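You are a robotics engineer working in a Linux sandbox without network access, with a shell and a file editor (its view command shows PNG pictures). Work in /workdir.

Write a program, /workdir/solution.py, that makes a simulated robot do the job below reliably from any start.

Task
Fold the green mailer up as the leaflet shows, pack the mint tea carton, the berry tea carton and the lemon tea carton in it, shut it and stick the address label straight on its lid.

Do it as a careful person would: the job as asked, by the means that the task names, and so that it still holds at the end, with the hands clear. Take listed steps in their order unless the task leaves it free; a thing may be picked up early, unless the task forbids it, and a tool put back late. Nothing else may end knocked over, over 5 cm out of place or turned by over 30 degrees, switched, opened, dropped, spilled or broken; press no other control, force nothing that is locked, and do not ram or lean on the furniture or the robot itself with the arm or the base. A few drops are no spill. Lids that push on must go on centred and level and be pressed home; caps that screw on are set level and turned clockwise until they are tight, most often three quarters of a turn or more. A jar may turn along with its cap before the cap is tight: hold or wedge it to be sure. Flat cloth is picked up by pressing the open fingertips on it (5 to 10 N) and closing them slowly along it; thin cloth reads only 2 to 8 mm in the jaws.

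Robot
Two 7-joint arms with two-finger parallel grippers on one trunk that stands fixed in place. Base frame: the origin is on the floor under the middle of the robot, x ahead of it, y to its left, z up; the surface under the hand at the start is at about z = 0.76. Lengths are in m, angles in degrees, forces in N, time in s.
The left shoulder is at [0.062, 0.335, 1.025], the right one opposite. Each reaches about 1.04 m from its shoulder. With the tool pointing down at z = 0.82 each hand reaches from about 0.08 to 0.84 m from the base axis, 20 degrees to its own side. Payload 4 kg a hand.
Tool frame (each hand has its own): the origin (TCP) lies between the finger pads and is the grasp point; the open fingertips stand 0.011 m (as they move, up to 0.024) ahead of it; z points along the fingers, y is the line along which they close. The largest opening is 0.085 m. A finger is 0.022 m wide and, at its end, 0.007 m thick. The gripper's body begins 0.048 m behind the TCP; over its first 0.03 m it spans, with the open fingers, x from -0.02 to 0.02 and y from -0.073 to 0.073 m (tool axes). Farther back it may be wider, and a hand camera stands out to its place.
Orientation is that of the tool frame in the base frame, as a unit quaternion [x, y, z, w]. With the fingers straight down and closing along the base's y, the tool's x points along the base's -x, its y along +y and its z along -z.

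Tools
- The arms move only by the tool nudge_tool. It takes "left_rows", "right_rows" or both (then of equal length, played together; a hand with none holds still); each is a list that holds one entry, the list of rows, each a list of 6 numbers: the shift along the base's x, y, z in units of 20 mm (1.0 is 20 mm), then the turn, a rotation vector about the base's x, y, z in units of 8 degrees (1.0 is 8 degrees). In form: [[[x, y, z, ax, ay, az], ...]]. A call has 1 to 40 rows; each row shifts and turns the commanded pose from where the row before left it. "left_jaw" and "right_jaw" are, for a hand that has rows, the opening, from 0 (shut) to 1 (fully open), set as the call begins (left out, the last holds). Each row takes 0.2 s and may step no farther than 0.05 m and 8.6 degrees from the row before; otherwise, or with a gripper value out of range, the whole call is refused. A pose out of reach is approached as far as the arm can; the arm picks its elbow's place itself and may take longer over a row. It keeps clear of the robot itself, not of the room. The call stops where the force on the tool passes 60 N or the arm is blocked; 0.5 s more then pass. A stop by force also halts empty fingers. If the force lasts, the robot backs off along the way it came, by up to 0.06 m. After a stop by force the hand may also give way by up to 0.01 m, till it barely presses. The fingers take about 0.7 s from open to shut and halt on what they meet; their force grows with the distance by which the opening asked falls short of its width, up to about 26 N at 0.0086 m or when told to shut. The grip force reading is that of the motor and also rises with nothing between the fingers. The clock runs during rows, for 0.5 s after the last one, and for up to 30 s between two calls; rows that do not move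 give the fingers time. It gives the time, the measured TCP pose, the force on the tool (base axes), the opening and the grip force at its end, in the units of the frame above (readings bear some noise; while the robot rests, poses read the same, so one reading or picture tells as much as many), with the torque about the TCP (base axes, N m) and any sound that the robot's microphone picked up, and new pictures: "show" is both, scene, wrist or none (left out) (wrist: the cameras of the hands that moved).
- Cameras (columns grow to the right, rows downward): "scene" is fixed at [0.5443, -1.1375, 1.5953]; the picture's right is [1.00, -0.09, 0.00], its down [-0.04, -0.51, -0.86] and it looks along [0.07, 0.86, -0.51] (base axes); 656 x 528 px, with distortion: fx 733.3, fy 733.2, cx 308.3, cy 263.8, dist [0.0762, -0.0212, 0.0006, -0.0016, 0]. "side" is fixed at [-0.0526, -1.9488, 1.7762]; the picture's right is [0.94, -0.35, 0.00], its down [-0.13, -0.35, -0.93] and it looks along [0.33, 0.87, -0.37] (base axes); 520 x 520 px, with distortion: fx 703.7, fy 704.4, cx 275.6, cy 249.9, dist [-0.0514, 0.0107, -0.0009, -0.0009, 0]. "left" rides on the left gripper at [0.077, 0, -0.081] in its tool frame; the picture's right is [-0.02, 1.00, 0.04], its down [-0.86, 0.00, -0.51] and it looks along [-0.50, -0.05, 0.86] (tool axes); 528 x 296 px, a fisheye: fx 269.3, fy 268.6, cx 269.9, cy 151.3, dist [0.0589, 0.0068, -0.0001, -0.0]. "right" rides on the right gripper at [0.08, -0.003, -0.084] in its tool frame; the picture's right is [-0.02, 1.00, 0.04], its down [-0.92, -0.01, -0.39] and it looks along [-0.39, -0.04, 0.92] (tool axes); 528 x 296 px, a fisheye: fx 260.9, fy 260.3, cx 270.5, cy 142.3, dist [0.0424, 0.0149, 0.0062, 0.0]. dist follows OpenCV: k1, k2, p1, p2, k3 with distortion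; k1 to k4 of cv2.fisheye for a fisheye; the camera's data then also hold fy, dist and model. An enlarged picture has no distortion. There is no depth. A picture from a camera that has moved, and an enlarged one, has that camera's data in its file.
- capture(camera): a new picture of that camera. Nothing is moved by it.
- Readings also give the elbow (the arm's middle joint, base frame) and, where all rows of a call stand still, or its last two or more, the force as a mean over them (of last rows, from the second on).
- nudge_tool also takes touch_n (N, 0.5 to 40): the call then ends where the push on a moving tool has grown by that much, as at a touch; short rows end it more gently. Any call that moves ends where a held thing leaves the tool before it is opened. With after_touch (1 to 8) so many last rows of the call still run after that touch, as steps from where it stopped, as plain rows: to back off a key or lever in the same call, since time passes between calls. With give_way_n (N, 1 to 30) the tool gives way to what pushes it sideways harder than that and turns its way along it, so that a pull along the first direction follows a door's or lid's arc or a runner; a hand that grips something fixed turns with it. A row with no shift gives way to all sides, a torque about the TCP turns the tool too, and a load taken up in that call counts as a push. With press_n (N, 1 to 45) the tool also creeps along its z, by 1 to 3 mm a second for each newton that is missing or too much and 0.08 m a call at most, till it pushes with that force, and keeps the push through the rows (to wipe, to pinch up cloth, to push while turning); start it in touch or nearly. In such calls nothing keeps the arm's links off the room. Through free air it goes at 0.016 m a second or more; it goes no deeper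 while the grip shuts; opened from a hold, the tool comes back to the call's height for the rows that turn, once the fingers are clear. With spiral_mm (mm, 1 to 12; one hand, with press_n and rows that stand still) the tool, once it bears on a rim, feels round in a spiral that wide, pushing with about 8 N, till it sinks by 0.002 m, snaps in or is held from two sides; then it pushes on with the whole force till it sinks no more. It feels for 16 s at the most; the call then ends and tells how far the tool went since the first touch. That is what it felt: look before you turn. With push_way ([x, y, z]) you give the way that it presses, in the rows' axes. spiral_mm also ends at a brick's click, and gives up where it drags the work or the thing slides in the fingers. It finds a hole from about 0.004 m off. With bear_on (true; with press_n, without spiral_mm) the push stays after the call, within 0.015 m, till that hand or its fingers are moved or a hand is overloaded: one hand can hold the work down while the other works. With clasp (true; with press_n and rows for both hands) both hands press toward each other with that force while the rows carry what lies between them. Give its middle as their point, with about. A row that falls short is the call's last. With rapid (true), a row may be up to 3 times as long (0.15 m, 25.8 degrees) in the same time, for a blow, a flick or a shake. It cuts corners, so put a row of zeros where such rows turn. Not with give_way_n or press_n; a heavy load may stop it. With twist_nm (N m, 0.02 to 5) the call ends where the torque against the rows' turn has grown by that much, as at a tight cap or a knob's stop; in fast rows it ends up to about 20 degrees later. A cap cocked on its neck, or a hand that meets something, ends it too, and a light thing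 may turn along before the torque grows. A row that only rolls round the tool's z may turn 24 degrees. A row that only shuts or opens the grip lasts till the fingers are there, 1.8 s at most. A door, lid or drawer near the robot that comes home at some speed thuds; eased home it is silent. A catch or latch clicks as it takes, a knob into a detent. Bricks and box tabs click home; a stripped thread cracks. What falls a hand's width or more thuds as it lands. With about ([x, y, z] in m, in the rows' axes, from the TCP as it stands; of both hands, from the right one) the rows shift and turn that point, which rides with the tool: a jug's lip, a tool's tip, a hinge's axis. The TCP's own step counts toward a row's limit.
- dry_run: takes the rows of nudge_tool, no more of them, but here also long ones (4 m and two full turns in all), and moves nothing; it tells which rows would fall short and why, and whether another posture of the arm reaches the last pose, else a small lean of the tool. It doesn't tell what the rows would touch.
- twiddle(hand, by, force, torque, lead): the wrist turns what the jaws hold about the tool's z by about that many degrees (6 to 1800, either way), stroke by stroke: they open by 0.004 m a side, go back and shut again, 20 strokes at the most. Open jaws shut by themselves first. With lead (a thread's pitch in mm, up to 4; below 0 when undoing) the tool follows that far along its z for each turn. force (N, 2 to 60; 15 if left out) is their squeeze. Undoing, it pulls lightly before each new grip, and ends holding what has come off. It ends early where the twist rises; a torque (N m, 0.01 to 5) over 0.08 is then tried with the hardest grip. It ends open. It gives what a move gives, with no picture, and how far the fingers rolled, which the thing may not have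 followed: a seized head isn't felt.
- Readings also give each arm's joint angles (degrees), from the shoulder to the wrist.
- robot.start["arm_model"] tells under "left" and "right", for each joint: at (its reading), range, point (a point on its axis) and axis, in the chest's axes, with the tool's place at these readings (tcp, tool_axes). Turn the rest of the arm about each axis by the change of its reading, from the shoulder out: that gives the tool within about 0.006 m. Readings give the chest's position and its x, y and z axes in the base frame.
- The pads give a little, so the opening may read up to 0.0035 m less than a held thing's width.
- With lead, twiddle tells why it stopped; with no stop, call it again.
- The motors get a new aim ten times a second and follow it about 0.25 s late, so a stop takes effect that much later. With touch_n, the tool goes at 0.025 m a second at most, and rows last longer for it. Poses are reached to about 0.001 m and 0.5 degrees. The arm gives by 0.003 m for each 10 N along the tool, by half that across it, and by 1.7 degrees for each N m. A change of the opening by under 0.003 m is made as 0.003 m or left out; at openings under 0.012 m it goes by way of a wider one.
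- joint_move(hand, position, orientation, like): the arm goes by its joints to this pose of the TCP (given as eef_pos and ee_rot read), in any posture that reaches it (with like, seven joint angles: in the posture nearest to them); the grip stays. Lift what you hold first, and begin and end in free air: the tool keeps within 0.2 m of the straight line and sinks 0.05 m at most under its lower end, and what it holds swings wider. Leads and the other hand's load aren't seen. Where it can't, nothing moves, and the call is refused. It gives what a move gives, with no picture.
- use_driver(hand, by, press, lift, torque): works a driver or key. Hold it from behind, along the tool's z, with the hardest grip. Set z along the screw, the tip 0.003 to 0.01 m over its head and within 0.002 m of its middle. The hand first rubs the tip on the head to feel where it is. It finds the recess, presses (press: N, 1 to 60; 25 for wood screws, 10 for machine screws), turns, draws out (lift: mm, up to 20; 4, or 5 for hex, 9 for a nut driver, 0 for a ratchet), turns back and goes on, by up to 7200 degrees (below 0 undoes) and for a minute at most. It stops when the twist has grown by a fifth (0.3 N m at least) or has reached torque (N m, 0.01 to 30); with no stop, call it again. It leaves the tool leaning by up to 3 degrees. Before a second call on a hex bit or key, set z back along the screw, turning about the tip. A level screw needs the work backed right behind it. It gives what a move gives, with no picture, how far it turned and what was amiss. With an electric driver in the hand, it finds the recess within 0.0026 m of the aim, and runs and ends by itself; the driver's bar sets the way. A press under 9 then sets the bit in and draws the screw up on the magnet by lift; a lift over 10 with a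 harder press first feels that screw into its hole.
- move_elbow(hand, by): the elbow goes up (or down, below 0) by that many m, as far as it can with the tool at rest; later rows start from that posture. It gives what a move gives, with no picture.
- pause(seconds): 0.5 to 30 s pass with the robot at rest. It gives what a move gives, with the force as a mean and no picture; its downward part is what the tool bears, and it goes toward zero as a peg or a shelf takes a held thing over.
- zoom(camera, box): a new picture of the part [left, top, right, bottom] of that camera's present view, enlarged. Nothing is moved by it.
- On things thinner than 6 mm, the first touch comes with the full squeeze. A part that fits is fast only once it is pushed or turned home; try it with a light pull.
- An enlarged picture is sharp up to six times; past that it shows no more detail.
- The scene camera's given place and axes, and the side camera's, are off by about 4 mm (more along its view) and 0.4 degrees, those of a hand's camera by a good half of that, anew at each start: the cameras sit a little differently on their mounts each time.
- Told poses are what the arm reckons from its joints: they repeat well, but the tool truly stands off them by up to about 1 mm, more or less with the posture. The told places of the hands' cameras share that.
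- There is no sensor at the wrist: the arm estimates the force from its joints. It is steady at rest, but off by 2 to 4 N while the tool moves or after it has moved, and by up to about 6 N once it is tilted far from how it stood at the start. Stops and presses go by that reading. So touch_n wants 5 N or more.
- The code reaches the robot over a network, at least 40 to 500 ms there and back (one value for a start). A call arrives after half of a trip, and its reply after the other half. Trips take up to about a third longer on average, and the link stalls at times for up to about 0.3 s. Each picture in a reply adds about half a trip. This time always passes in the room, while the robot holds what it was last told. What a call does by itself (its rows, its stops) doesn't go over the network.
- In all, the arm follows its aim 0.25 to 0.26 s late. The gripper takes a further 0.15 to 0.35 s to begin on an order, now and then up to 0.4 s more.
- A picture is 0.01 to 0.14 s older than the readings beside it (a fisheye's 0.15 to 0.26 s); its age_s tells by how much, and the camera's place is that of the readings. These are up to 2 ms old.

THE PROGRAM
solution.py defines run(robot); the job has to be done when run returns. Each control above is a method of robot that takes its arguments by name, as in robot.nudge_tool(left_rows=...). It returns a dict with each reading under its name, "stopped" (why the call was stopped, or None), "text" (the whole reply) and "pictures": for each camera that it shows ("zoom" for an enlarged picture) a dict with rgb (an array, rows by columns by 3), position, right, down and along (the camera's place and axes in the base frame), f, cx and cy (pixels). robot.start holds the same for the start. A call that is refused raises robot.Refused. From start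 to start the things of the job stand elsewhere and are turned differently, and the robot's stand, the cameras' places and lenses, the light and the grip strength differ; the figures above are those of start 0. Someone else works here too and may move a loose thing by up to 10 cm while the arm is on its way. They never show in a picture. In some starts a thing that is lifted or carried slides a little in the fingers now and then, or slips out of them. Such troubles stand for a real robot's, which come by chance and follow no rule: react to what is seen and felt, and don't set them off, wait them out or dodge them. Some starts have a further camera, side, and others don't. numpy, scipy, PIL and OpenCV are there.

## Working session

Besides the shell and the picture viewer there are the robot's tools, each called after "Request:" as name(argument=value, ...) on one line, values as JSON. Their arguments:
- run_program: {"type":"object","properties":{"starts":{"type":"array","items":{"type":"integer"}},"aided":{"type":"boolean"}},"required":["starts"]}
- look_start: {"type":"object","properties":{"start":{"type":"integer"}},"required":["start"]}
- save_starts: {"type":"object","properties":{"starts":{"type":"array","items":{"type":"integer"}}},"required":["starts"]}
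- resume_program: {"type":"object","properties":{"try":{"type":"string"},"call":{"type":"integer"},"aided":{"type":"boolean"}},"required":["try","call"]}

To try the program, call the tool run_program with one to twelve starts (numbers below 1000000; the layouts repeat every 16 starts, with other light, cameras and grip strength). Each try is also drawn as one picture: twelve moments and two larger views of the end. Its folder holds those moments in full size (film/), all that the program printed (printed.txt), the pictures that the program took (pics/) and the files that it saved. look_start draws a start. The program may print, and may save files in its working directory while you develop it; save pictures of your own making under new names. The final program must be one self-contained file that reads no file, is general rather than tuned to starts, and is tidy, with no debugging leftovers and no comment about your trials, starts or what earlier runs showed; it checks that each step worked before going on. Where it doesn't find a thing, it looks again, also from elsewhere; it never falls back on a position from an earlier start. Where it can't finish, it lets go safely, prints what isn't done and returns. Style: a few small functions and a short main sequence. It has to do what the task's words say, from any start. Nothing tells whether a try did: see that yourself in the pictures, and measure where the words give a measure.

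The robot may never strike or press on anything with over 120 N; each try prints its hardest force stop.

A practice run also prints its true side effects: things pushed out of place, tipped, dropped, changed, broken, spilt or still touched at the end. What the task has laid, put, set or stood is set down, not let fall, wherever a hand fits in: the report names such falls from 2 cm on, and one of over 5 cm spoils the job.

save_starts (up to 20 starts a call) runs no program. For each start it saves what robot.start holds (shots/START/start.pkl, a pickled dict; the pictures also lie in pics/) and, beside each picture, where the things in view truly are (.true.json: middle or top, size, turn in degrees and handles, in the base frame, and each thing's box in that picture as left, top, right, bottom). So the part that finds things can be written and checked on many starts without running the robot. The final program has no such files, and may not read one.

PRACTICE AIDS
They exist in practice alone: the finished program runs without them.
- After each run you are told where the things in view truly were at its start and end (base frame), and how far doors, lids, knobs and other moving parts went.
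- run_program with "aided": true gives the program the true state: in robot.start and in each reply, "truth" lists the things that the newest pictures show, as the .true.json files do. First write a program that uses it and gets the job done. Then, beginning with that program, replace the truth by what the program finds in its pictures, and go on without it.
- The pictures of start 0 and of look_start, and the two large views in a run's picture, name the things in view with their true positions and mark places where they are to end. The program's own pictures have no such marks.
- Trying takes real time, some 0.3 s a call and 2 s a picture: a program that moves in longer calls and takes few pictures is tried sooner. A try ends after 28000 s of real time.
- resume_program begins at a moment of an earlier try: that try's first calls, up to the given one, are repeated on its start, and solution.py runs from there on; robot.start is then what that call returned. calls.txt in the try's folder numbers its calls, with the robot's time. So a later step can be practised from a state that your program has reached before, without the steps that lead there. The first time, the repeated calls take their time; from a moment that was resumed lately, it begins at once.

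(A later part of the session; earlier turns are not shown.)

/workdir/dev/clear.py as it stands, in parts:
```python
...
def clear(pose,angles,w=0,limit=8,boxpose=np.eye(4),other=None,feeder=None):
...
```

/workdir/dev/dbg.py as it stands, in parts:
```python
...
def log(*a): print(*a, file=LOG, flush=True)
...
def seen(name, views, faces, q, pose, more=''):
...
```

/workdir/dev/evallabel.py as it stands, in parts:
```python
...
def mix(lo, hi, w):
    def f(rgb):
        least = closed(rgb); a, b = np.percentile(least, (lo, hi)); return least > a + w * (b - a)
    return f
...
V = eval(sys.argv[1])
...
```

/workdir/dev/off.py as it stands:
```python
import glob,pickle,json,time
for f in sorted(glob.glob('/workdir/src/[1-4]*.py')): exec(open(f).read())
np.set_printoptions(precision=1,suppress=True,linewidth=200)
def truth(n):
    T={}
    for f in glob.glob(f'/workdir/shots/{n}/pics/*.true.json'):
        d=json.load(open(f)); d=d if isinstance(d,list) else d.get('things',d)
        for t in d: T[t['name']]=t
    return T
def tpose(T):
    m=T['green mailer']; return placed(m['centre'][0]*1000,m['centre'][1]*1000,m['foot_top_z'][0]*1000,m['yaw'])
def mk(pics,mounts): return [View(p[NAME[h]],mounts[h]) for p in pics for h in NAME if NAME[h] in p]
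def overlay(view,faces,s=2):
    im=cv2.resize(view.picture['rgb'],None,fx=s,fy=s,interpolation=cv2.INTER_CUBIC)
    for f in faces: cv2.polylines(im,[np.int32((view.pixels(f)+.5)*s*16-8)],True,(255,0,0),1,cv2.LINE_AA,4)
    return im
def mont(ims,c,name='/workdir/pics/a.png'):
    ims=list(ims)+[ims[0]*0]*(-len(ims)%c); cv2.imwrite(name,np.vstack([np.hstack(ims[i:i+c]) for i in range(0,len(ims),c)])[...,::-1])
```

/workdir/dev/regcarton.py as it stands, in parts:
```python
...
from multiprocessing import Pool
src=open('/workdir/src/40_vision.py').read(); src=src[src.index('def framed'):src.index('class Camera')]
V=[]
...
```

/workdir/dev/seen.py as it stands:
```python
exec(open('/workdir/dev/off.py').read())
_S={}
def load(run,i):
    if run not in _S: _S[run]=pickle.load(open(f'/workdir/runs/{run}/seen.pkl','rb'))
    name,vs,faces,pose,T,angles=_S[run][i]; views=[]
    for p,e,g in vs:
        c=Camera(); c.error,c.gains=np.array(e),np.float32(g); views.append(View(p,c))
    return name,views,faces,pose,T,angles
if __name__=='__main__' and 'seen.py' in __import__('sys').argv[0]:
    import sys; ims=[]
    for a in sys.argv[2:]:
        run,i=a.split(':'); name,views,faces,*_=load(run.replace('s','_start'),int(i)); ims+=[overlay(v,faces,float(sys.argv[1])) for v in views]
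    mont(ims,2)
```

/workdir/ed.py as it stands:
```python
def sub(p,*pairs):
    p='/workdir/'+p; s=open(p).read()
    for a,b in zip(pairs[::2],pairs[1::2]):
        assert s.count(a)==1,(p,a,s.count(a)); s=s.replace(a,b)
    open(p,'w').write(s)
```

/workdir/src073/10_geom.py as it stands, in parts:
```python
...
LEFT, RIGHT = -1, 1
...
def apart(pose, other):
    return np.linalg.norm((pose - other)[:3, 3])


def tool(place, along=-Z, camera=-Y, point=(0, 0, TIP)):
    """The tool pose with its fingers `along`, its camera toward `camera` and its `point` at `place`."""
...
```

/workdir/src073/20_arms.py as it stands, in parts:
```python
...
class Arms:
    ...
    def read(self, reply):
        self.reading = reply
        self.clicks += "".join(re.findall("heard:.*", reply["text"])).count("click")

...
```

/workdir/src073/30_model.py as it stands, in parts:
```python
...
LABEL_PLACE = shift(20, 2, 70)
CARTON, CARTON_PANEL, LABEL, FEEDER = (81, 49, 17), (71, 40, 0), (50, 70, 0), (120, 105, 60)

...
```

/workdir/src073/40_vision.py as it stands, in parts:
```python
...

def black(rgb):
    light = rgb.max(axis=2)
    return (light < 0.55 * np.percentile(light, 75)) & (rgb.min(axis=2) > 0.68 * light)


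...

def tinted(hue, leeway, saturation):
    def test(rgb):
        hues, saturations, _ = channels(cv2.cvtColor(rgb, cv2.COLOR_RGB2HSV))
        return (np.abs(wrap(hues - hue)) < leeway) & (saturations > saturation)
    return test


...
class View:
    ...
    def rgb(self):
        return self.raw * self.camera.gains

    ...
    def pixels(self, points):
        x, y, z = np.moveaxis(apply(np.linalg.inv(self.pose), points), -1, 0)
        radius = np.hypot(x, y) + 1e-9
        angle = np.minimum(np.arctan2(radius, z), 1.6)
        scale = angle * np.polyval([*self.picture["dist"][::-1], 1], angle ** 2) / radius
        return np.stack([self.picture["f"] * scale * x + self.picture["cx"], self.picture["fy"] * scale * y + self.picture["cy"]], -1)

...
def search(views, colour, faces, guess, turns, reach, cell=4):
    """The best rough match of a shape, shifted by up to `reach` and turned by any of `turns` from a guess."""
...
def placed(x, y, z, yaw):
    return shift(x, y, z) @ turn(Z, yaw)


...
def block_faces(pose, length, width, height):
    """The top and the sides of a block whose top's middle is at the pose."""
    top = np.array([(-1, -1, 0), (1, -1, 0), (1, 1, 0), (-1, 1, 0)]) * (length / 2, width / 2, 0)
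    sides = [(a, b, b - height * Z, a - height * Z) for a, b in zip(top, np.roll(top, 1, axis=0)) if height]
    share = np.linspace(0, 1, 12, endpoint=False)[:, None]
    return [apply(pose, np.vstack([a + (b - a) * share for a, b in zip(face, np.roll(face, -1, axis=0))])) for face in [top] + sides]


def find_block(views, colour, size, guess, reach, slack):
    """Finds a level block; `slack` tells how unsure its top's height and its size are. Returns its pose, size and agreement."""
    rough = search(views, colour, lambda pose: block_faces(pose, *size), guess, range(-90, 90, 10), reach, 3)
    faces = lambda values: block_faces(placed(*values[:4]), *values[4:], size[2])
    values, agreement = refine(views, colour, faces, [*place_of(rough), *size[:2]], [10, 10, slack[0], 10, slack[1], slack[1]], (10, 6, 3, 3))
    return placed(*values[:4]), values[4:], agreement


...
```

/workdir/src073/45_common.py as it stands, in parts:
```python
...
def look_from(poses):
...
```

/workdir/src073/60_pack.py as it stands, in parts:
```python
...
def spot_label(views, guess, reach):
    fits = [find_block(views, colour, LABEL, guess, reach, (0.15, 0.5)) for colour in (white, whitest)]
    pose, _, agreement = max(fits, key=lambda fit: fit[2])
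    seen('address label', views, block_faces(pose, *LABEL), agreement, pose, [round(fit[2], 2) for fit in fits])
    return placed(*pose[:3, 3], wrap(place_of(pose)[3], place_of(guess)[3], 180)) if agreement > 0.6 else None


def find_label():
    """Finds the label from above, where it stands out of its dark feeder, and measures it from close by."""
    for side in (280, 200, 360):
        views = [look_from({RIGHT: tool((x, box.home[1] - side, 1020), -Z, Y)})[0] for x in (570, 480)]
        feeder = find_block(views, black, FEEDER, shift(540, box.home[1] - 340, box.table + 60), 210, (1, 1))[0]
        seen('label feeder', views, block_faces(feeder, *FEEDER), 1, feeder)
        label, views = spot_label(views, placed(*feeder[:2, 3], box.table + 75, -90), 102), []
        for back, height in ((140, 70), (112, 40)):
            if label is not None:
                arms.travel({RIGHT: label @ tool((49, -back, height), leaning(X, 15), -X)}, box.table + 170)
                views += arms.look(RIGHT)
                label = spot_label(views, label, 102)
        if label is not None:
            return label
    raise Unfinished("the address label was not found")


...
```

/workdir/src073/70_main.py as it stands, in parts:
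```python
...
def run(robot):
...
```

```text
truly, at the end (base frame, m): green mailer middle [0.575, -0.001, 0.765], turned -90.0 degrees; mint tea carton middle [0.582, -0.003, 0.774], turned 179.0 degrees; green mailer inside top [0.579, -0.001, 0.766], turned -90.0 degrees; berry tea carton middle [0.581, -0.003, 0.79], turned -1.0 degrees; lemon tea carton middle [0.578, -0.002, 0.806], turned 180.0 degrees; address label middle [0.576, -0.022, 0.832], turned -91.0 degrees; green mailer right wall top middle [0.574, -0.086, 0.833], turned to 85.5 degrees (shut 90.0, open 0.0); green mailer left wall top middle [0.576, 0.084, 0.833], turned to 83.8 degrees (shut 90.0, open 0.0); green mailer right lid wing middle [0.576, -0.079, 0.805], turned to 88.1 degrees (shut 90.0, open 0.0); green mailer left lid wing middle [0.577, 0.076, 0.805], turned to 89.1 degrees (shut 90.0, open 0.0); green mailer right outer wall middle [0.574, -0.09, 0.799], turned to 89.7 degrees (shut 90.0, open 0.0); green mailer left outer wall middle [0.576, 0.087, 0.799], turned to 89.6 degrees (shut 90.0, open 0.0); green mailer right inner wall middle [0.574, -0.083, 0.8], turned to 94.9 degrees (shut 90.0, open 0.0); green mailer right front ear middle [0.544, -0.086, 0.797], turned to 89.5 degrees (shut 90.0, open 0.0); green mailer left front ear middle [0.545, 0.084, 0.797], turned to 89.5 degrees (shut 90.0, open 0.0); green mailer left inner wall middle [0.576, 0.08, 0.8], turned to 95.6 degrees (shut 90.0, open 0.0)
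truly, parts that move: green mailer right inner wall turns from 90 (shut) to 0 (open) degrees: 0 at the start, 0 to 107.1 on the way, 94.9 at the end; green mailer right wall top turns from 90 (shut) to 0 (open) degrees: 0 at the start, 0 to 98.1 on the way, 85.5 at the end; green mailer right outer wall turns from 90 (shut) to 0 (open) degrees: -0 at the start, -0 to 90 on the way, 89.7 at the end; green mailer right front ear turns from 90 (shut) to 0 (open) degrees: -0 at the start, -17.1 to 150.7 on the way, 89.5 at the end; green mailer right back ear turns from 90 (shut) to 0 (open) degrees: 0 at the start, -7.1 to 152.7 on the way, 89.5 at the end; green mailer left front ear turns from 90 (shut) to 0 (open) degrees: -0 at the start, -17.1 to 149.2 on the way, 89.5 at the end; green mailer front wall turns from 90 (shut) to 0 (open) degrees: 0 at the start, 0 to 142.7 on the way, 89.3 at the end; green mailer back wall turns from 90 (shut) to 0 (open) degrees: -0 at the start, -0 to 138.5 on the way, 91 at the end

start 20008: the program ran to its end; ended at 1007 s after 424 calls; force stops 0; side effects: none; picture: runs/073_start20008/film.png
truly, at the start (base frame, m): green mailer middle [0.482, 0.087, 0.763], turned -123.0 degrees; mint tea carton middle [0.355, 0.358, 0.779], turned 136.0 degrees; green mailer inside top [0.485, 0.085, 0.764], turned -123.0 degrees; berry tea carton middle [0.413, 0.391, 0.779], turned 123.0 degrees; lemon tea carton middle [0.5, 0.378, 0.779], turned 114.0 degrees; address label middle [0.445, -0.289, 0.837], turned -76.0 degrees; water jug middle [0.613, 0.638, 0.866], turned 112.0 degrees; green mailer right outer wall middle [0.416, -0.016, 0.763], turned to -0.0 degrees (shut 90.0, open 0.0); green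 mailer right wall top middle [0.396, -0.047, 0.763], turned to 0.0 degrees (shut 90.0, open 0.0); green mailer right front ear middle [0.35, 0.042, 0.763], turned to -0.0 degrees (shut 90.0, open 0.0); green mailer right inner wall middle [0.376, -0.078, 0.763], turned to 0.0 degrees (shut 90.0, open 0.0); green mailer right back ear middle [0.496, -0.051, 0.763], turned to 0.0 degrees (shut 90.0, open 0.0); green mailer front wall middle [0.408, 0.134, 0.763], turned to 0.0 degrees (shut 90.0, open 0.0); kettle lid middle [0.814, 0.539, 0.976], turned to -0.0 degrees (shut 0.0, open 82.0); tea carton board middle [0.429, 0.377, 0.766], turned -75.0 degrees; green mailer back wall middle [0.556, 0.04, 0.763], turned to -0.0 degrees (shut 90.0, open 0.0)
truly, at the end (base frame, m): green mailer middle [0.564, 0.008, 0.763], turned -90.0 degrees; mint tea carton middle [0.571, 0.006, 0.773], turned 0.0 degrees; green mailer inside top [0.568, 0.008, 0.764], turned -90.0 degrees; berry tea carton middle [0.57, 0.006, 0.792], turned 0.0 degrees; lemon tea carton middle [0.565, 0.007, 0.81], turned -1.0 degrees; address label middle [0.564, -0.012, 0.83], turned -89.0 degrees; green mailer right wall top middle [0.564, -0.078, 0.831], turned to 83.8 degrees (shut 90.0, open 0.0); green mailer left wall top middle [0.564, 0.093, 0.831], turned to 83.3 degrees (shut 90.0, open 0.0); green mailer right lid wing middle [0.566, -0.07, 0.803], turned to 89.1 degrees (shut 90.0, open 0.0); green mailer right outer wall middle [0.564, -0.081, 0.797], turned to 89.6 degrees (shut 90.0, open 0.0); green mailer right front ear middle [0.534, -0.078, 0.796], turned to 89.5 degrees (shut 90.0, open 0.0); green mailer left lid wing middle [0.566, 0.085, 0.804], turned to 89.1 degrees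 (shut 90.0, open 0.0); green mailer right inner wall middle [0.564, -0.074, 0.798], turned to 95.6 degrees (shut 90.0, open 0.0); green mailer left outer wall middle [0.564, 0.096, 0.797], turned to 89.6 degrees (shut 90.0, open 0.0); green mailer left front ear middle [0.534, 0.093, 0.796], turned to 89.5 degrees (shut 90.0, open 0.0); green mailer left inner wall middle [0.564, 0.089, 0.798], turned to 96.0 degrees (shut 90.0, open 0.0)
truly, parts that move: green mailer right outer wall turns from 90 (shut) to 0 (open) degrees: -0 at the start, -0 to 90 on the way, 89.6 at the end; green mailer right wall top turns from 90 (shut) to 0 (open) degrees: 0 at the start, 0 to 98.1 on the way, 83.8 at the end; green mailer right front ear turns from 90 (shut) to 0 (open) degrees: -0 at the start, -14 to 150.7 on the way, 89.5 at the end; green mailer right inner wall turns from 90 (shut) to 0 (open) degrees: 0 at the start, 0 to 106.4 on the way, 95.6 at the end; green mailer right back ear turns from 90 (shut) to 0 (open) degrees: 0 at the start, -6 to 153 on the way, 89.5 at the end; green mailer front wall turns from 90 (shut) to 0 (open) degrees: 0 at the start, 0 to 141.8 on the way, 89.3 at the end; kettle lid turns from 0 (shut) to 82 (open) degrees: -0 at the start, -0 to -0 on the way, -0 at the end; green mailer back wall turns from 90 (shut) to 0 (open) degrees: -0 at the start, -0.3 to 138 on the way, 91 at the end

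start 20010: the program ran to its end; ended at 959 s after 408 calls; force stops 0; side effects: none; picture: runs/073_start20010/film.png
truly, at the start (base frame, m): green mailer middle [0.587, 0.014, 0.768], turned -81.0 degrees; mint tea carton middle [0.671, 0.247, 0.783], turned 115.0 degrees; green mailer inside top [0.591, 0.014, 0.77], turned -81.0 degrees; berry tea carton middle [0.798, 0.324, 0.783], turned 140.0 degrees; lemon tea carton middle [0.727, 0.303, 0.783], turned 131.0 degrees; address label middle [0.564, -0.339, 0.842], turned -125.0 degrees; green mailer left inner wall middle [0.554, 0.208, 0.768], turned to 0.0 degrees (shut 90.0, open 0.0); green mailer left wall top middle [0.561, 0.171, 0.768], turned to 0.0 degrees (shut 90.0, open 0.0); green mailer right front ear middle [0.519, -0.108, 0.768], turned to -0.0 degrees (shut 90.0, open 0.0); green mailer left front ear middle [0.484, 0.107, 0.768], turned to -0.0 degrees (shut 90.0, open 0.0); green mailer left outer wall middle [0.567, 0.135, 0.768], turned to -0.0 degrees (shut 90.0, open 0.0); green mailer front wall middle [0.5, -0.001, 0.768], turned to 0.0 degrees (shut 90.0, open 0.0); green mailer right outer wall middle [0.607, -0.107, 0.768], turned to -0.0 degrees (shut 90.0, open 0.0); green mailer right wall top middle [0.613, -0.144, 0.768], turned to 0.0 degrees (shut 90.0, open 0.0); green mailer left back ear middle [0.654, 0.135, 0.768], turned to 0.0 degrees (shut 90.0, open 0.0); green mailer right inner wall middle [0.619, -0.18, 0.768], turned to 0.0 degrees (shut 90.0, open 0.0)
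truly, at the end (base frame, m): green mailer middle [0.577, 0.002, 0.768], turned -91.0 degrees; mint tea carton middle [0.582, -0.001, 0.778], turned 0.0 degrees; green mailer inside top [0.581, 0.002, 0.77], turned -91.0 degrees; berry tea carton middle [0.581, -0.001, 0.794], turned 0.0 degrees; lemon tea carton middle [0.576, -0.001, 0.811], turned 0.0 degrees; address label middle [0.578, -0.018, 0.836], turned -90.0 degrees; green mailer right wall top middle [0.576, -0.084, 0.837], turned to 84.9 degrees (shut 90.0, open 0.0); green mailer left wall top middle [0.578, 0.087, 0.837], turned to 83.9 degrees (shut 90.0, open 0.0); green mailer right lid wing middle [0.578, -0.076, 0.809], turned to 88.1 degrees (shut 90.0, open 0.0); green mailer right outer wall middle [0.576, -0.087, 0.802], turned to 89.7 degrees (shut 90.0, open 0.0); green mailer right inner wall middle [0.576, -0.08, 0.803], turned to 95.5 degrees (shut 90.0, open 0.0); green mailer right front ear middle [0.546, -0.083, 0.801], turned to 89.5 degrees (shut 90.0, open 0.0); green mailer left lid wing middle [0.58, 0.079, 0.809], turned to 89.1 degrees (shut 90.0, open 0.0); green mailer left outer wall middle [0.578, 0.09, 0.802], turned to 89.6 degrees (shut 90.0, open 0.0); green mailer left front ear middle [0.547, 0.087, 0.801], turned to 89.5 degrees (shut 90.0, open 0.0); green mailer left inner wall middle [0.578, 0.083, 0.803], turned to 95.5 degrees (shut 90.0, open 0.0)
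truly, parts that move: green mailer left inner wall turns from 90 (shut) to 0 (open) degrees: 0 at the start, 0 to 107.9 on the way, 95.5 at the end; green mailer left wall top turns from 90 (shut) to 0 (open) degrees: 0 at the start, 0 to 93.2 on the way, 83.9 at the end; green mailer right front ear turns from 90 (shut) to 0 (open) degrees: -0 at the start, -13.1 to 149.9 on the way, 89.5 at the end; green mailer left front ear turns from 90 (shut) to 0 (open) degrees: -0 at the start, -13.1 to 151.1 on the way, 89.5 at the end; green mailer left outer wall turns from 90 (shut) to 0 (open) degrees: -0 at the start, -0 to 90.3 on the way, 89.6 at the end; green mailer front wall turns from 90 (shut) to 0 (open) degrees: 0 at the start, 0 to 141.3 on the way, 89.3 at the end; green mailer right outer wall turns from 90 (shut) to 0 (open) degrees: -0 at the start, -0 to 89.8 on the way, 89.7 at the end; green mailer right wall top turns from 90 (shut) to 0 (open) degrees: 0 at the start, 0 to 98 on the way, 84.9 at the end

start 20011: the program ran to its end; ended at 999 s after 402 calls; force stops 0; side effects: none; picture: runs/073_start20011/film.png
truly, at the start (base frame, m): green mailer middle [0.439, 0.116, 0.763], turned -120.0 degrees; mint tea carton middle [0.347, 0.399, 0.777], turned 78.0 degrees; green mailer inside top [0.442, 0.114, 0.764], turned -120.0 degrees; berry tea carton middle [0.422, 0.415, 0.777], turned 97.0 degrees; lemon tea carton middle [0.489, 0.436, 0.777], turned 95.0 degrees; address label middle [0.388, -0.254, 0.836], turned -92.0 degrees; green mailer right outer wall middle [0.377, 0.011, 0.763], turned to -0.0 degrees (shut 90.0, open 0.0); green mailer right wall top middle [0.358, -0.022, 0.763], turned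 to 0.0 degrees (shut 90.0, open 0.0); green mailer right inner wall middle [0.339, -0.053, 0.763], turned to 0.0 degrees (shut 90.0, open 0.0); green mailer right back ear middle [0.459, -0.021, 0.763], turned to 0.0 degrees (shut 90.0, open 0.0); green mailer right front ear middle [0.309, 0.066, 0.763], turned to -0.0 degrees (shut 90.0, open 0.0); tea carton board middle [0.422, 0.415, 0.765], turned -83.0 degrees; green mailer back wall middle [0.515, 0.072, 0.763], turned to -0.0 degrees (shut 90.0, open 0.0); green mailer front wall middle [0.363, 0.161, 0.763], turned to 0.0 degrees (shut 90.0, open 0.0); green mailer right lid wing middle [0.538, -0.06, 0.763], turned to 0.0 degrees (shut 90.0, open 0.0); green mailer lid middle [0.589, 0.028, 0.763], turned to -0.0 degrees (shut 90.0, open 0.0)
truly, at the end (base frame, m): green mailer middle [0.577, 0.001, 0.763], turned -91.0 degrees; mint tea carton middle [0.586, 0.002, 0.772], turned 0.0 degrees; green mailer inside top [0.581, 0.001, 0.764], turned -91.0 degrees; berry tea carton middle [0.584, 0.002, 0.788], turned 0.0 degrees; lemon tea carton middle [0.578, 0.003, 0.804], turned -2.0 degrees; address label middle [0.388, -0.254, 0.836], turned -92.0 degrees; green mailer left wall top middle [0.579, 0.087, 0.831], turned to 81.9 degrees (shut 90.0, open 0.0); green mailer left lid wing middle [0.58, 0.079, 0.803], turned to 89.1 degrees (shut 90.0, open 0.0); green mailer left outer wall middle [0.579, 0.09, 0.797], turned to 89.6 degrees (shut 90.0, open 0.0); green mailer left front ear middle [0.548, 0.087, 0.795], turned to 89.5 degrees (shut 90.0, open 0.0); green mailer left inner wall middle [0.579, 0.083, 0.798], turned to 97.5 degrees (shut 90.0, open 0.0); green mailer left back ear middle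 [0.608, 0.086, 0.795], turned to 89.5 degrees (shut 90.0, open 0.0); green mailer lid middle [0.578, 0.001, 0.828], turned to 91.4 degrees (shut 90.0, open 0.0); label feeder middle [0.436, -0.256, 0.799], turned -92.0 degrees; green mailer front wall middle [0.523, 0.002, 0.796], turned to 89.3 degrees (shut 90.0, open 0.0); green mailer tuck flap middle [0.526, 0.002, 0.796], turned to 88.2 degrees (shut 90.0, open 0.0)
truly, parts that move: green mailer right outer wall turns from 90 (shut) to 0 (open) degrees: -0 at the start, -0 to 89.8 on the way, 89.7 at the end; green mailer right wall top turns from 90 (shut) to 0 (open) degrees: 0 at the start, 0 to 98 on the way, 83.5 at the end; green mailer right inner wall turns from 90 (shut) to 0 (open) degrees: 0 at the start, 0 to 108 on the way, 96.9 at the end; green mailer right back ear turns from 90 (shut) to 0 (open) degrees: 0 at the start, -6.2 to 153.1 on the way, 89.5 at the end; green mailer right front ear turns from 90 (shut) to 0 (open) degrees: -0 at the start, -16.9 to 149.6 on the way, 89.5 at the end; green mailer back wall turns from 90 (shut) to 0 (open) degrees: -0 at the start, -0 to 137.9 on the way, 91.1 at the end; green mailer front wall turns from 90 (shut) to 0 (open) degrees: 0 at the start, 0 to 142.6 on the way, 89.3 at the end; green mailer right lid wing turns from 90 (shut) to 0 (open) degrees: 0 at the start, -1.8 to 92 on the way, 88.1 at the end

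start 20012: the program ran to its end; ended at 952 s after 409 calls; force stops 0; side effects: none; picture: runs/073_start20012/film.png
truly, at the start (base frame, m): green mailer middle [0.532, 0.079, 0.766], turned -49.0 degrees; mint tea carton middle [0.399, 0.383, 0.78], turned 102.0 degrees; green mailer inside top [0.535, 0.082, 0.767], turned -49.0 degrees; berry tea carton middle [0.469, 0.389, 0.78], turned -82.0 degrees; lemon tea carton middle [0.561, 0.438, 0.78], turned 117.0 degrees; address label middle [0.487, -0.322, 0.84], turned -101.0 degrees; green mailer front wall middle [0.465, 0.022, 0.766], turned to 0.0 degrees (shut 90.0, open 0.0); tea carton board middle [0.486, 0.413, 0.768], turned -64.0 degrees; green mailer left front ear middle [0.395, 0.105, 0.766], turned to -0.0 degrees (shut 90.0, open 0.0); green mailer right front ear middle [0.537, -0.06, 0.766], turned to -0.0 degrees (shut 90.0, open 0.0); green mailer left inner wall middle [0.404, 0.228, 0.766], turned to 0.0 degrees (shut 90.0, open 0.0); green mailer left outer wall middle [0.452, 0.172, 0.766], turned to -0.0 degrees (shut 90.0, open 0.0); green mailer right outer wall middle [0.612, -0.014, 0.766], turned to -0.0 degrees (shut 90.0, open 0.0); green mailer left wall top middle [0.428, 0.201, 0.766], turned to 0.0 degrees (shut 90.0, open 0.0); water jug middle [0.662, 0.636, 0.869], turned 110.0 degrees; green mailer left back ear middle [0.527, 0.218, 0.766], turned to 0.0 degrees (shut 90.0, open 0.0)
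truly, at the end (base frame, m): green mailer middle [0.574, 0.001, 0.766], turned -90.0 degrees; mint tea carton middle [0.583, 0.0, 0.775], turned 0.0 degrees; green mailer inside top [0.578, 0.001, 0.767], turned -90.0 degrees; berry tea carton middle [0.581, 0.0, 0.791], turned 180.0 degrees; lemon tea carton middle [0.577, 0.0, 0.806], turned 1.0 degrees; address label middle [0.575, -0.02, 0.833], turned -91.0 degrees; green mailer right wall top middle [0.574, -0.084, 0.834], turned to 84.2 degrees (shut 90.0, open 0.0); green mailer left wall top middle [0.574, 0.087, 0.834], turned to 84.0 degrees (shut 90.0, open 0.0); green mailer right lid wing middle [0.576, -0.076, 0.806], turned to 88.7 degrees (shut 90.0, open 0.0); green mailer left lid wing middle [0.576, 0.079, 0.806], turned to 89.1 degrees (shut 90.0, open 0.0); green mailer right outer wall middle [0.574, -0.087, 0.8], turned to 89.6 degrees (shut 90.0, open 0.0); green mailer left outer wall middle [0.574, 0.09, 0.8], turned to 89.6 degrees (shut 90.0, open 0.0); green mailer right inner wall middle [0.574, -0.08, 0.801], turned to 95.5 degrees (shut 90.0, open 0.0); green mailer right front ear middle [0.543, -0.084, 0.799], turned to 89.5 degrees (shut 90.0, open 0.0); green mailer left front ear middle [0.544, 0.087, 0.799], turned to 89.5 degrees (shut 90.0, open 0.0); green mailer left inner wall middle [0.574, 0.083, 0.801], turned to 95.3 degrees (shut 90.0, open 0.0)
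truly, parts that move: green mailer front wall turns from 90 (shut) to 0 (open) degrees: 0 at the start, 0 to 142.4 on the way, 89.3 at the end; green mailer left front ear turns from 90 (shut) to 0 (open) degrees: -0 at the start, -16.2 to 152 on the way, 89.5 at the end; green mailer right front ear turns from 90 (shut) to 0 (open) degrees: -0 at the start, -16.2 to 149.6 on the way, 89.5 at the end; green mailer left inner wall turns from 90 (shut) to 0 (open) degrees: 0 at the start, 0 to 109.4 on the way, 95.3 at the end; green mailer left outer wall turns from 90 (shut) to 0 (open) degrees: -0 at the start, -0 to 90.3 on the way, 89.6 at the end; green mailer right outer wall turns from 90 (shut) to 0 (open) degrees: -0 at the start, -0 to 89.9 on the way, 89.6 at the end; green mailer left wall top turns from 90 (shut) to 0 (open) degrees: 0 at the start, 0 to 94.6 on the way, 84 at the end; green mailer left back ear turns from 90 (shut) to 0 (open) degrees: 0 at the start, -0.9 to 152.6 on the way, 89.5 at the end
```

```bash
cd /workdir; for d in runs/073_*; do echo "== $d"; grep -E "RETRY|TROUBLE|RESULT|   ! |stalled" $d/log.txt | grep -v "heard: click" | cut -c1-200; done; tail -22 runs/073_start20011/log.txt | cut -c1-220
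```

```text
== runs/073_start20000
RESULT The mailer is folded, packed, shut and labelled.
== runs/073_start20001
#181 stalled l F(3,-2,8) e(2,1,5) w21.5   
#207 stalled r F(-6,-2,11) e(-3,1,6) w23.2   
   ! 336 nudge_tool ['stopped in row 4 (left hand): the held thing left the tool; the commanded pose is now the measured one']
RESULT The mailer is folded, packed, shut and labelled.
== runs/073_start20003
RESULT The mailer is folded, packed, shut and labelled.
== runs/073_start20004
RESULT The mailer is folded, packed, shut and labelled.
== runs/073_start20005
#211 stalled r F(-2,-4,12) e(-0,1,7) w14.9   
   TROUBLE shut_lid the lid did not come down on the walls
RESULT The mailer is folded, packed, shut and labelled.
== runs/073_start20006
   ! 342 nudge_tool ['stopped in row 5 (left hand): the held thing left the tool; the commanded pose is now the measured one']
RESULT The mailer is folded, packed, shut and labelled.
== runs/073_start20008
   RETRY pick_carton the fingers missed the lemon tea carton
RESULT The mailer is folded, packed, shut and labelled.
== runs/073_start20010
RESULT The mailer is folded, packed, shut and labelled.
== runs/073_start20011
#203 stalled r F(-1,-0,7) e(0,1,6) w11.9   
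   ! 330 nudge_tool ['stopped in row 4 (left hand): the held thing left the tool; the commanded pose is now the measured one']
   RETRY pick_label the address label was not found
   RETRY pick_label the address label was not found
   RETRY pick_label the address label was not found
RESULT Stopped because the address label was not found. Not done: stick label
== runs/073_start20012
RESULT The mailer is folded, packed, shut and labelled.
#351 [36] see label f q=1.00 [469.9 115.   60.1  24.5]  
#351 [37] see address q=0.32 [385.6 214.1  75.  -30.7]  [np.float64(0.32), np.float64(0.32)]
#357 [38] see label f q=1.00 [447.5 131.4  60.2  37. ]  
#357 [39] see address q=0.35 [531.8  93.9  75.  -86.8]  [np.float64(0.35), np.float64(0.18)]
#363 [40] see label f q=1.00 [478.5  98.   60.   10. ]  
#363 [41] see address q=0.25 [388.9 198.   75.  -19.7]  [np.float64(0.16), np.float64(0.25)]
   RETRY pick_label the address label was not found
#369 [42] see label f q=1.00 [475.7 117.4  60.1  24.2]  
#369 [43] see address q=0.27 [381.5 206.6  75.  -30.6]  [np.float64(0.26), np.float64(0.27)]
#375 [44] see label f q=1.00 [467.3 146.6  60.4  36.8]  
#375 [45] see address q=0.34 [523.4 107.3  75.   -8.5]  [np.float64(0.34), np.float64(0.31)]
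#381 [46] see label f q=1.00 [479.7 103.2  59.9   4.4]  
#381 [47] see address q=0.23 [392.7 207.7  75.  -18.8]  [np.float64(0.23), np.float64(0.22)]
   RETRY pick_label the address label was not found
#387 [48] see label f q=1.00 [471.5 116.   60.2  24.1]  
#387 [49] see address q=0.29 [389.5 219.3  75.  -29.2]  [np.float64(0.29), np.float64(0.22)]
#393 [50] see label f q=1.00 [457.5 139.   59.9  37. ]  
#393 [51] see address q=0.30 [524.1 111.1  75.   -6.5]  [np.float64(0.3), np.float64(0.16)]
#399 [52] see label f q=1.00 [477.6 100.1  60.1   4.4]  
#399 [53] see address q=0.26 [388.6 197.9  75.  -22. ]  [np.float64(0.24), np.float64(0.26)]
   RETRY pick_label the address label was not found
RESULT Stopped because the address label was not found. Not done: stick label
```

```bash
cd /workdir && python3 dev/seen.py 1.0 073s20011:36 073s20011:38; sed -n '/see lemon/,/see label/p' runs/073_start20005/log.txt | cut -c1-170 | tail -42
```

```text
#280 [29] see lemon t q=0.83 [-315.2  -23.3   26.3   21.1]  [78.8 45.3]
#283 [30] see lemon t q=0.75 [-317.3  -23.6   24.7   19.8]  [74.4 41. ]
#285 down 17.7 l F(-1,-2,4) e(0,0,0) w53.6   
#287 grasped 50.6 18.0 l F(0,-1,-1) e(-0,-0,-1) w49.9   
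#290 [31] see mailer q=0.91 [517.4  39.6 768.4 -89.5]  lid=-29 | 
#291 beside l F(-3,1,1) e(0,0,0) w49.9   
#295 set [ 0.   8.1 59.5] l F(-1,0,1) e(0,0,0) w49.9   
#300 [32] see lemon t q=1.00 [ -0.4   7.   54.7 -90.1]  [74.6 40.9]
#306 [33] see mailer q=0.92 [517.5  41.1 768.4 -89.7]  lid=-30 | 
#309 taken r F(-0,1,-2) e(0,1,-0) w3.1   
#310 lid r F(0,3,2) e(-0,-0,-0) w3.1   
#312 tuck l F(1,4,6) e(1,1,2) w0.0   
#314 free l F(0,2,-0) e(-1,-2,-2) w0.0   
#317 taken l F(1,-0,2) e(-0,-0,0) w3.1   
#322 taken r F(2,2,-0) e(1,-0,1) w3.1   
#324 elbows r F(1,1,1) e(1,-0,1) w2.8   
#325 wings r F(4,0,-1) e(0,0,-0) w2.8   
#326 wings r F(2,1,1) e(0,1,-0) w3.1   
#327 wings r F(4,1,-1) e(0,-0,0) w3.1    lj7=-167 rj7=-169
#329 free l F(-1,-1,0) e(-0,-0,-0) w18.0    lj4=139 lj7=-175 rj7=-169
#331 astride l F(-2,-1,0) e(-1,0,-0) w49.9    rj7=-169
#333 free r F(-1,1,0) e(-0,-0,0) w18.0    rj4=139 rj7=-175
#336 pinned [83.9 14.  71. ] r F(1,4,29) e(0,0,0) w0.0   
#337 in l F(-1,0,4) e(1,1,1) w51.2   
#338 down l F(-2,13,24) e(-1,14,16) w55.2   
#339 pressed [ -1.7 -11.6  96.3] l F(-4,7,15) e(0,0,0) w52.7   
   TROUBLE shut_lid the lid did not come down on the walls
#349 [34] see mailer q=0.73 [575.7   3.2 768.4 -89.8]  tuck=94 Lw=90 Rw=90 lid=73 | 
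#349 [35] see mailer q=0.75 [575.8   3.2 768.4 -89.8]  tuck=69 Lw=69 Rw=69 lid=65 | 
#349 [36] see mailer q=0.55 [575.6   3.3 768.4 -89.7]  tuck=45 Lw=48 Rw=48 lid=18 | 
#352 pinned [84.  13.1 72.1] r F(-1,2,29) e(0,0,0) w0.0   
#354 raised l F(-3,-1,0) e(0,0,0) w0.0   
#357 astride l F(-2,1,1) e(1,-2,0) w49.6   
#360 pinned [84.1 14.1 72. ] r F(1,3,29) e(0,0,0) w0.0   
#361 in l F(-2,-6,4) e(-0,-2,1) w50.8   
#362 down l F(-0,-1,4) e(0,3,1) w49.6   
#363 pressed [ -0.7 -21.8  65.7] l F(4,3,14) e(0,0,0) w50.8   
#372 [37] see mailer q=0.93 [575.5   3.3 768.4 -89.9]  lid=87 tuck=90 Lw=90 Rw=90 | 
#372 [38] see mailer q=0.93 [575.6   3.3 768.4 -89.9]  lid=87 tuck=81 Lw=79 Rw=79 | 
#372 [39] see mailer q=0.81 [575.7   3.2 768.4 -89.9]  lid=87 tuck=68 Lw=67 Rw=64 | 
#379 [40] see label f q=1.00 [298.4  11.3  61.3 146.1]  
```

View /workdir/pics/a.png

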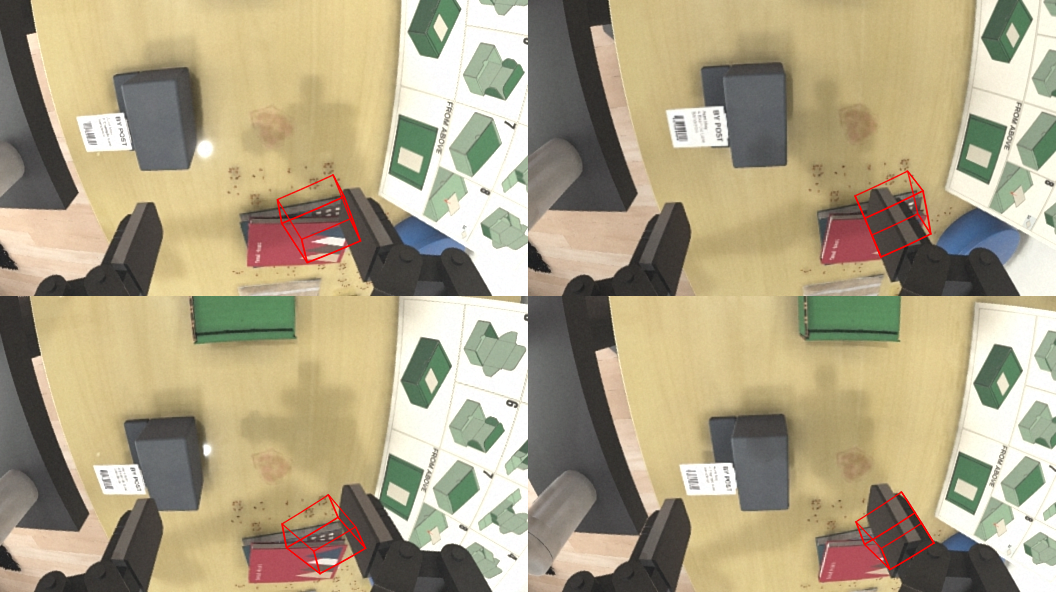

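```bash
cd /workdir; cat > dev/evaltop.py <<'EOF'
exec(open('/workdir/dev/evallabel.py').read().split('def job')[0])
REF={}
for d in sorted(glob.glob('/workdir/shots/*')):
    n=int(os.path.basename(d)); t=truth(n).get('address label')
    if t: REF[n%16]=t
def job(run):
    out=[]; S=pickle.load(open(f'/workdir/runs/{run}/seen.pkl','rb')); t=REF.get(int(run[9:])%16)
    M=[s[3] for s in S if s[0]=='mailer']
    if not t or len(M)<8: return out
    table=M[-1][2,3]; R=placed(t['centre'][0]*1000,t['centre'][1]*1000,table+75,t['yaw']); lane=M[7][1,3]; n=0
    for i,s in enumerate(S):
        if not(s[0]=='label feeder' and run>='069' and n<3 or i==0 and len(s[1])==4): continue
        views=load(run,i)[1]; kind='top'; n+=i>0
        if i==0: kind='survey'; views=views[1::2]
        vis=lambda v:(lambda px: px.min()>3 and px[:,0].max()<524 and px[:,1].max()<205)(v.pixels(block_faces(R,*LABEL)[0]))
        if kind=='survey':
            views=[v for v in views if vis(v)]
            if not views: continue
        r=[]
        for w in V:
            p,size,q=find_block(views,w,LABEL,placed(490,lane-340,table+75,-90),180,(.15,.5)); r.append((q,apart(p,R)))
        out.append((kind,run[:3]+'s'+run[9:]+':%d'%i,r))
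    _S.clear(); return out
runs=[os.path.basename(d) for d in sorted(glob.glob('/workdir/runs/0[5-9]*_start*')) if os.path.basename(d)>='052' and os.path.exists(d+'/seen.pkl')]
R=sum(Pool(2).map(job,runs),[]); np.set_printoptions(precision=2); print(sorted(REF))
for kind in('top','survey'):
    K=[x for x in R if x[0]==kind]; print(kind,len(K))
    for k in range(len(V)):
        A=np.array([r[k] for _,_,r in K]); ok=A[:,1]<10; bad=[f'{n} {r[k][0]:.2f} {r[k][1]:.0f}' for _,n,r in K if r[k][0]<.6 or r[k][1]>10]
        print(' ',k,'true q',np.percentile(A[ok,0],[0,10,50]),'false q',np.sort(A[~ok,0])[-3:],len(bad),bad[:4])
EOF
timeout 570 python3 dev/evaltop.py "[white, whitest, mix(60,99.7,.5), mix(60,99.7,.4), mix(50,99.7,.6)]"
```

```text
[0, 1, 2, 3, 4, 5, 6, 7, 8, 9, 10, 11, 12, 13, 14, 15]
top 12
  0 true q [0.53 0.54 0.58] false q [0.38 0.41 0.43] 10 ['073s20000:36 0.53 3', '073s20001:36 0.32 132', '073s20003:37 0.36 130', '073s20004:36 0.38 15']
  1 true q [0.67 0.95 0.98] false q [] 0 []
  2 true q [0.71 0.95 0.98] false q [] 0 []
  3 true q [0.83 0.94 0.97] false q [] 0 []
  4 true q [0.72 0.95 0.98] false q [] 0 []
survey 26
  0 true q [0.53 0.54 0.56] false q [0.48 0.48 0.5 ] 24 ['052s16:0 0.33 224', '052s25:0 0.46 221', '054s18:0 0.56 2', '054s19:0 0.42 190']
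  1 true q [0.66 0.83 1.  ] false q [0.44 0.46 0.48] 3 ['052s25:0 0.48 222', '056s25:0 0.44 223', '057s25:0 0.46 223']
  2 true q [0.77 0.85 1.  ] false q [0.42 0.42 0.48] 3 ['052s25:0 0.48 222', '056s25:0 0.42 224', '057s25:0 0.42 223']
  3 true q [0.75 0.79 1.  ] false q [0.38 0.4  0.42] 3 ['052s25:0 0.42 221', '056s25:0 0.38 221', '057s25:0 0.40 222']
  4 true q [0.75 0.85 1.  ] false q [0.4  0.4  0.42] 3 ['052s25:0 0.40 222', '056s25:0 0.42 224', '057s25:0 0.40 223']
```

```bash
cd /workdir && python3 - <<'EOF'
exec(open('/workdir/dev/off.py').read())
import os,re
REF={}
for d in sorted(glob.glob('/workdir/shots/*')):
    n=int(os.path.basename(d)); t=truth(n).get('address label')
    if t: REF[n%16]=t
H={}
for d in sorted(glob.glob('runs/0[5-9]*_start*/log.txt')):
    m=re.search(r'home \[\s*([-\d.]+)\s+([-\d.]+)',open(d).read())
    if m: H[int(d.split('start')[1].split('/')[0])%16]=(float(m[1]),float(m[2]))
print([(k,round(REF[k]['centre'][0]*1000),round(REF[k]['centre'][1]*1000-H[k][1])) for k in sorted(H)])
EOF
```

```text
[(0, 535, -307), (1, 400, -335), (2, 565, -306), (3, 506, -305), (4, 482, -337), (5, 539, -300), (6, 543, -331), (7, 474, -358), (8, 445, -338), (9, 528, -322), (10, 564, -339), (11, 388, -316), (12, 487, -326), (13, 494, -384), (14, 430, -312), (15, 449, -292)]
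```

```bash
cd /workdir && sed -i "s|lane=M\[7\]\[1,3\]; n=0|lane=float(re.search(r'home \\\\[\\\\s*[-\\\\d.]+\\\\s+([-\\\\d.]+)',open(f'/workdir/runs/{run}/log.txt').read())[1]) if 'home [' in open(f'/workdir/runs/{run}/log.txt').read() else M[7][1,3]; n=0|" dev/evaltop.py && timeout 280 python3 dev/evaltop.py "[mix(70,99.7,.4)]" | tail -4; timeout 290 python3 dev/evallabel.py "[whitest,mix(70,99.7,.4)]" | head -6
```

```text
top 12
  0 true q [0.72 0.94 0.97] false q [] 0 []
survey 26
  0 true q [0.77 0.85 0.99] false q [0.31 0.35 0.42] 3 ['052s25:0 0.31 225', '056s25:0 0.35 223', '057s25:0 0.42 224']
top 26
  0 q [0.6  0.84 0.97] err [1.17 2.66 4.07] ang [0.07 0.22 0.48] 0 []
  1 q [0.72 0.84 0.96] err [1.06 2.65 4.06] ang [0.09 0.25 0.49] 0 []
close 85
  0 q [0.6  0.98 1.  ] err [0.19 1.18 4.08] ang [0.04 0.16 0.49] 0 []
  1 q [0.72 0.97 1.  ] err [0.18 1.18 4.06] ang [0.04 0.16 0.49] 0 []
```

```bash
cd /workdir && python3 - <<'EOF'
import sys; sys.argv=['x','[mix(70,99.7,.4)]']
exec(open('/workdir/dev/evallabel.py').read().split('def job')[0])
ims=[]
for run in ['057_start25']:
    name,views,faces,pose,T,ang=load(run,0); views=views[1::2]
    t=truth(9)['address label']; R=placed(t['centre'][0]*1000,t['centre'][1]*1000,pose[2,3]+77,t['yaw']); print(t['centre'],t['yaw'])
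    for v in views:
        ims+= [overlay(v,block_faces(R,*LABEL),1.0), np.uint8(V[0](v.rgb))[...,None].repeat(3,2)*255]
mont(ims,2)
EOF
grep "home\|see address" runs/057_start25/log.txt | cut -c1-150
```

```text
[0.528, -0.276, 0.828] -93.0
   home [485.   41.4]
#381 [43] see address q=1.00 [277.6 -45.3  75.   -2.8] err [ 0.1  0.4 -0.4 -0.2] tilt 0 size 50x70 [50.2 70.4]
#384 [44] see address q=0.88 [277.5 -45.1  75.   -2.8] err [ 0.   0.6 -0.4 -0.2] tilt 0 size 50x70 [50.3 70.5]
#395 [46] see address q=0.83 [17.5  2.7 93.5  2.4] err [ -0.9   0.2 -12.9  -0.2] tilt 25 size 50x70 [-0.1  0.6 -0.6  0.7]
#440 [48] see address q=1.00 [19.8  0.9 69.9  1.1] err [ 0.2  0.6 -0.5  0.7] tilt 3 size 50x70 [50.1 70.1]
```

View /workdir/pics/a.png

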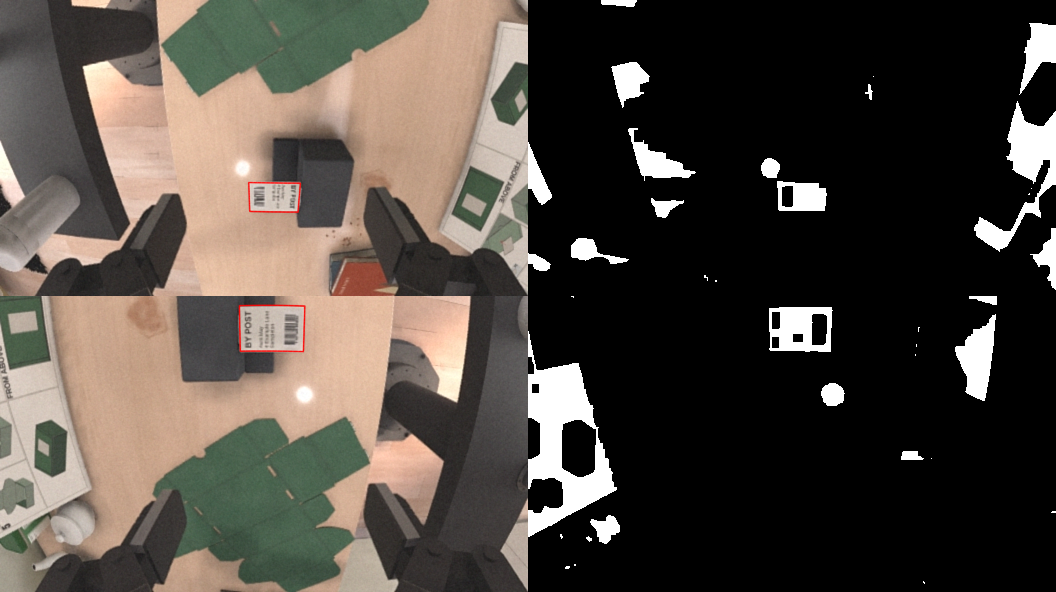

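```bash
cd /workdir && python3 - <<'EOF'
from ed import sub
s=open('src/40_vision.py').read()
a=s.index('def black'); b=s.index('def tinted')
s=s[:a]+'''def unprinted(image):
    return cv2.morphologyEx(image, cv2.MORPH_CLOSE, np.ones((7, 7)))


def white(rgb):
    least = unprinted(rgb.min(axis=2))
    return least > 0.58 * np.percentile(least, 97)


def whitest(tint):
    """The test for what is whiter than the table; `tint` tells how much colour counts against brightness."""
    def test(rgb):
        whiteness = unprinted(rgb.min(axis=2) - tint * np.ptp(rgb, axis=2))
        return whiteness > np.percentile(whiteness, (70, 99.7)) @ (0.6, 0.4)
    return test


'''+s[b:]
open('src/40_vision.py','w').write(s)
sub('src/30_model.py','CARTON, CARTON_PANEL, LABEL, FEEDER = (81, 49, 17), (71, 40, 0), (50, 70, 0), (120, 105, 60)','CARTON, CARTON_PANEL, LABEL = (81, 49, 17), (71, 40, 0), (50, 70, 0)')
sub('src/60_pack.py','for colour in (white, whitest)]','for colour in (white, whitest(0), whitest(1))]')
s=open('src/60_pack.py').read()
a=s.index('def find_label'); b=s.index('        for back, height in')
s=s[:a]+'''def find_label():
    """Finds the label on its feeder from above, and measures it from close by."""
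    for x, y in np.add([(480, -330), (400, -300), (560, -300), (480, -420), (480, -240)], (0, box.home[1])):
        views = [look_from({RIGHT: tool((x + ahead, y + 50, 1020), -Z, Y)})[0] for ahead in (90, 0)]
        label, views = spot_label(views, placed(x, y, box.table + 75, -90), 120), []
'''+s[b:]
open('src/60_pack.py','w').write(s)
EOF
sed -i 's/placed(490,lane-340,table+75,-90),180/placed(480,lane-330,table+75,-90),120/' dev/evaltop.py; grep -n "black\|FEEDER" src/*.py; timeout 500 python3 dev/evaltop.py "[white,whitest(0),whitest(1)]" | tail -8
```

```text
top 12
  0 true q [0.52 0.53 0.57] false q [0.39 0.41 0.43] 10 ['073s20000:36 0.53 3', '073s20001:36 0.32 132', '073s20003:37 0.52 1', '073s20004:36 0.38 15']
  1 true q [0.72 0.94 0.97] false q [] 0 []
  2 true q [0.86 0.92 0.97] false q [] 0 []
survey 26
  0 true q [0.43 0.49 0.55] false q [0.38 0.42 0.48] 24 ['052s16:0 0.54 1', '052s25:0 0.56 1', '054s18:0 0.56 2', '054s19:0 0.48 1']
  1 true q [0.77 0.85 0.98] false q [] 0 []
  2 true q [0.77 0.91 1.  ] false q [] 0 []
```

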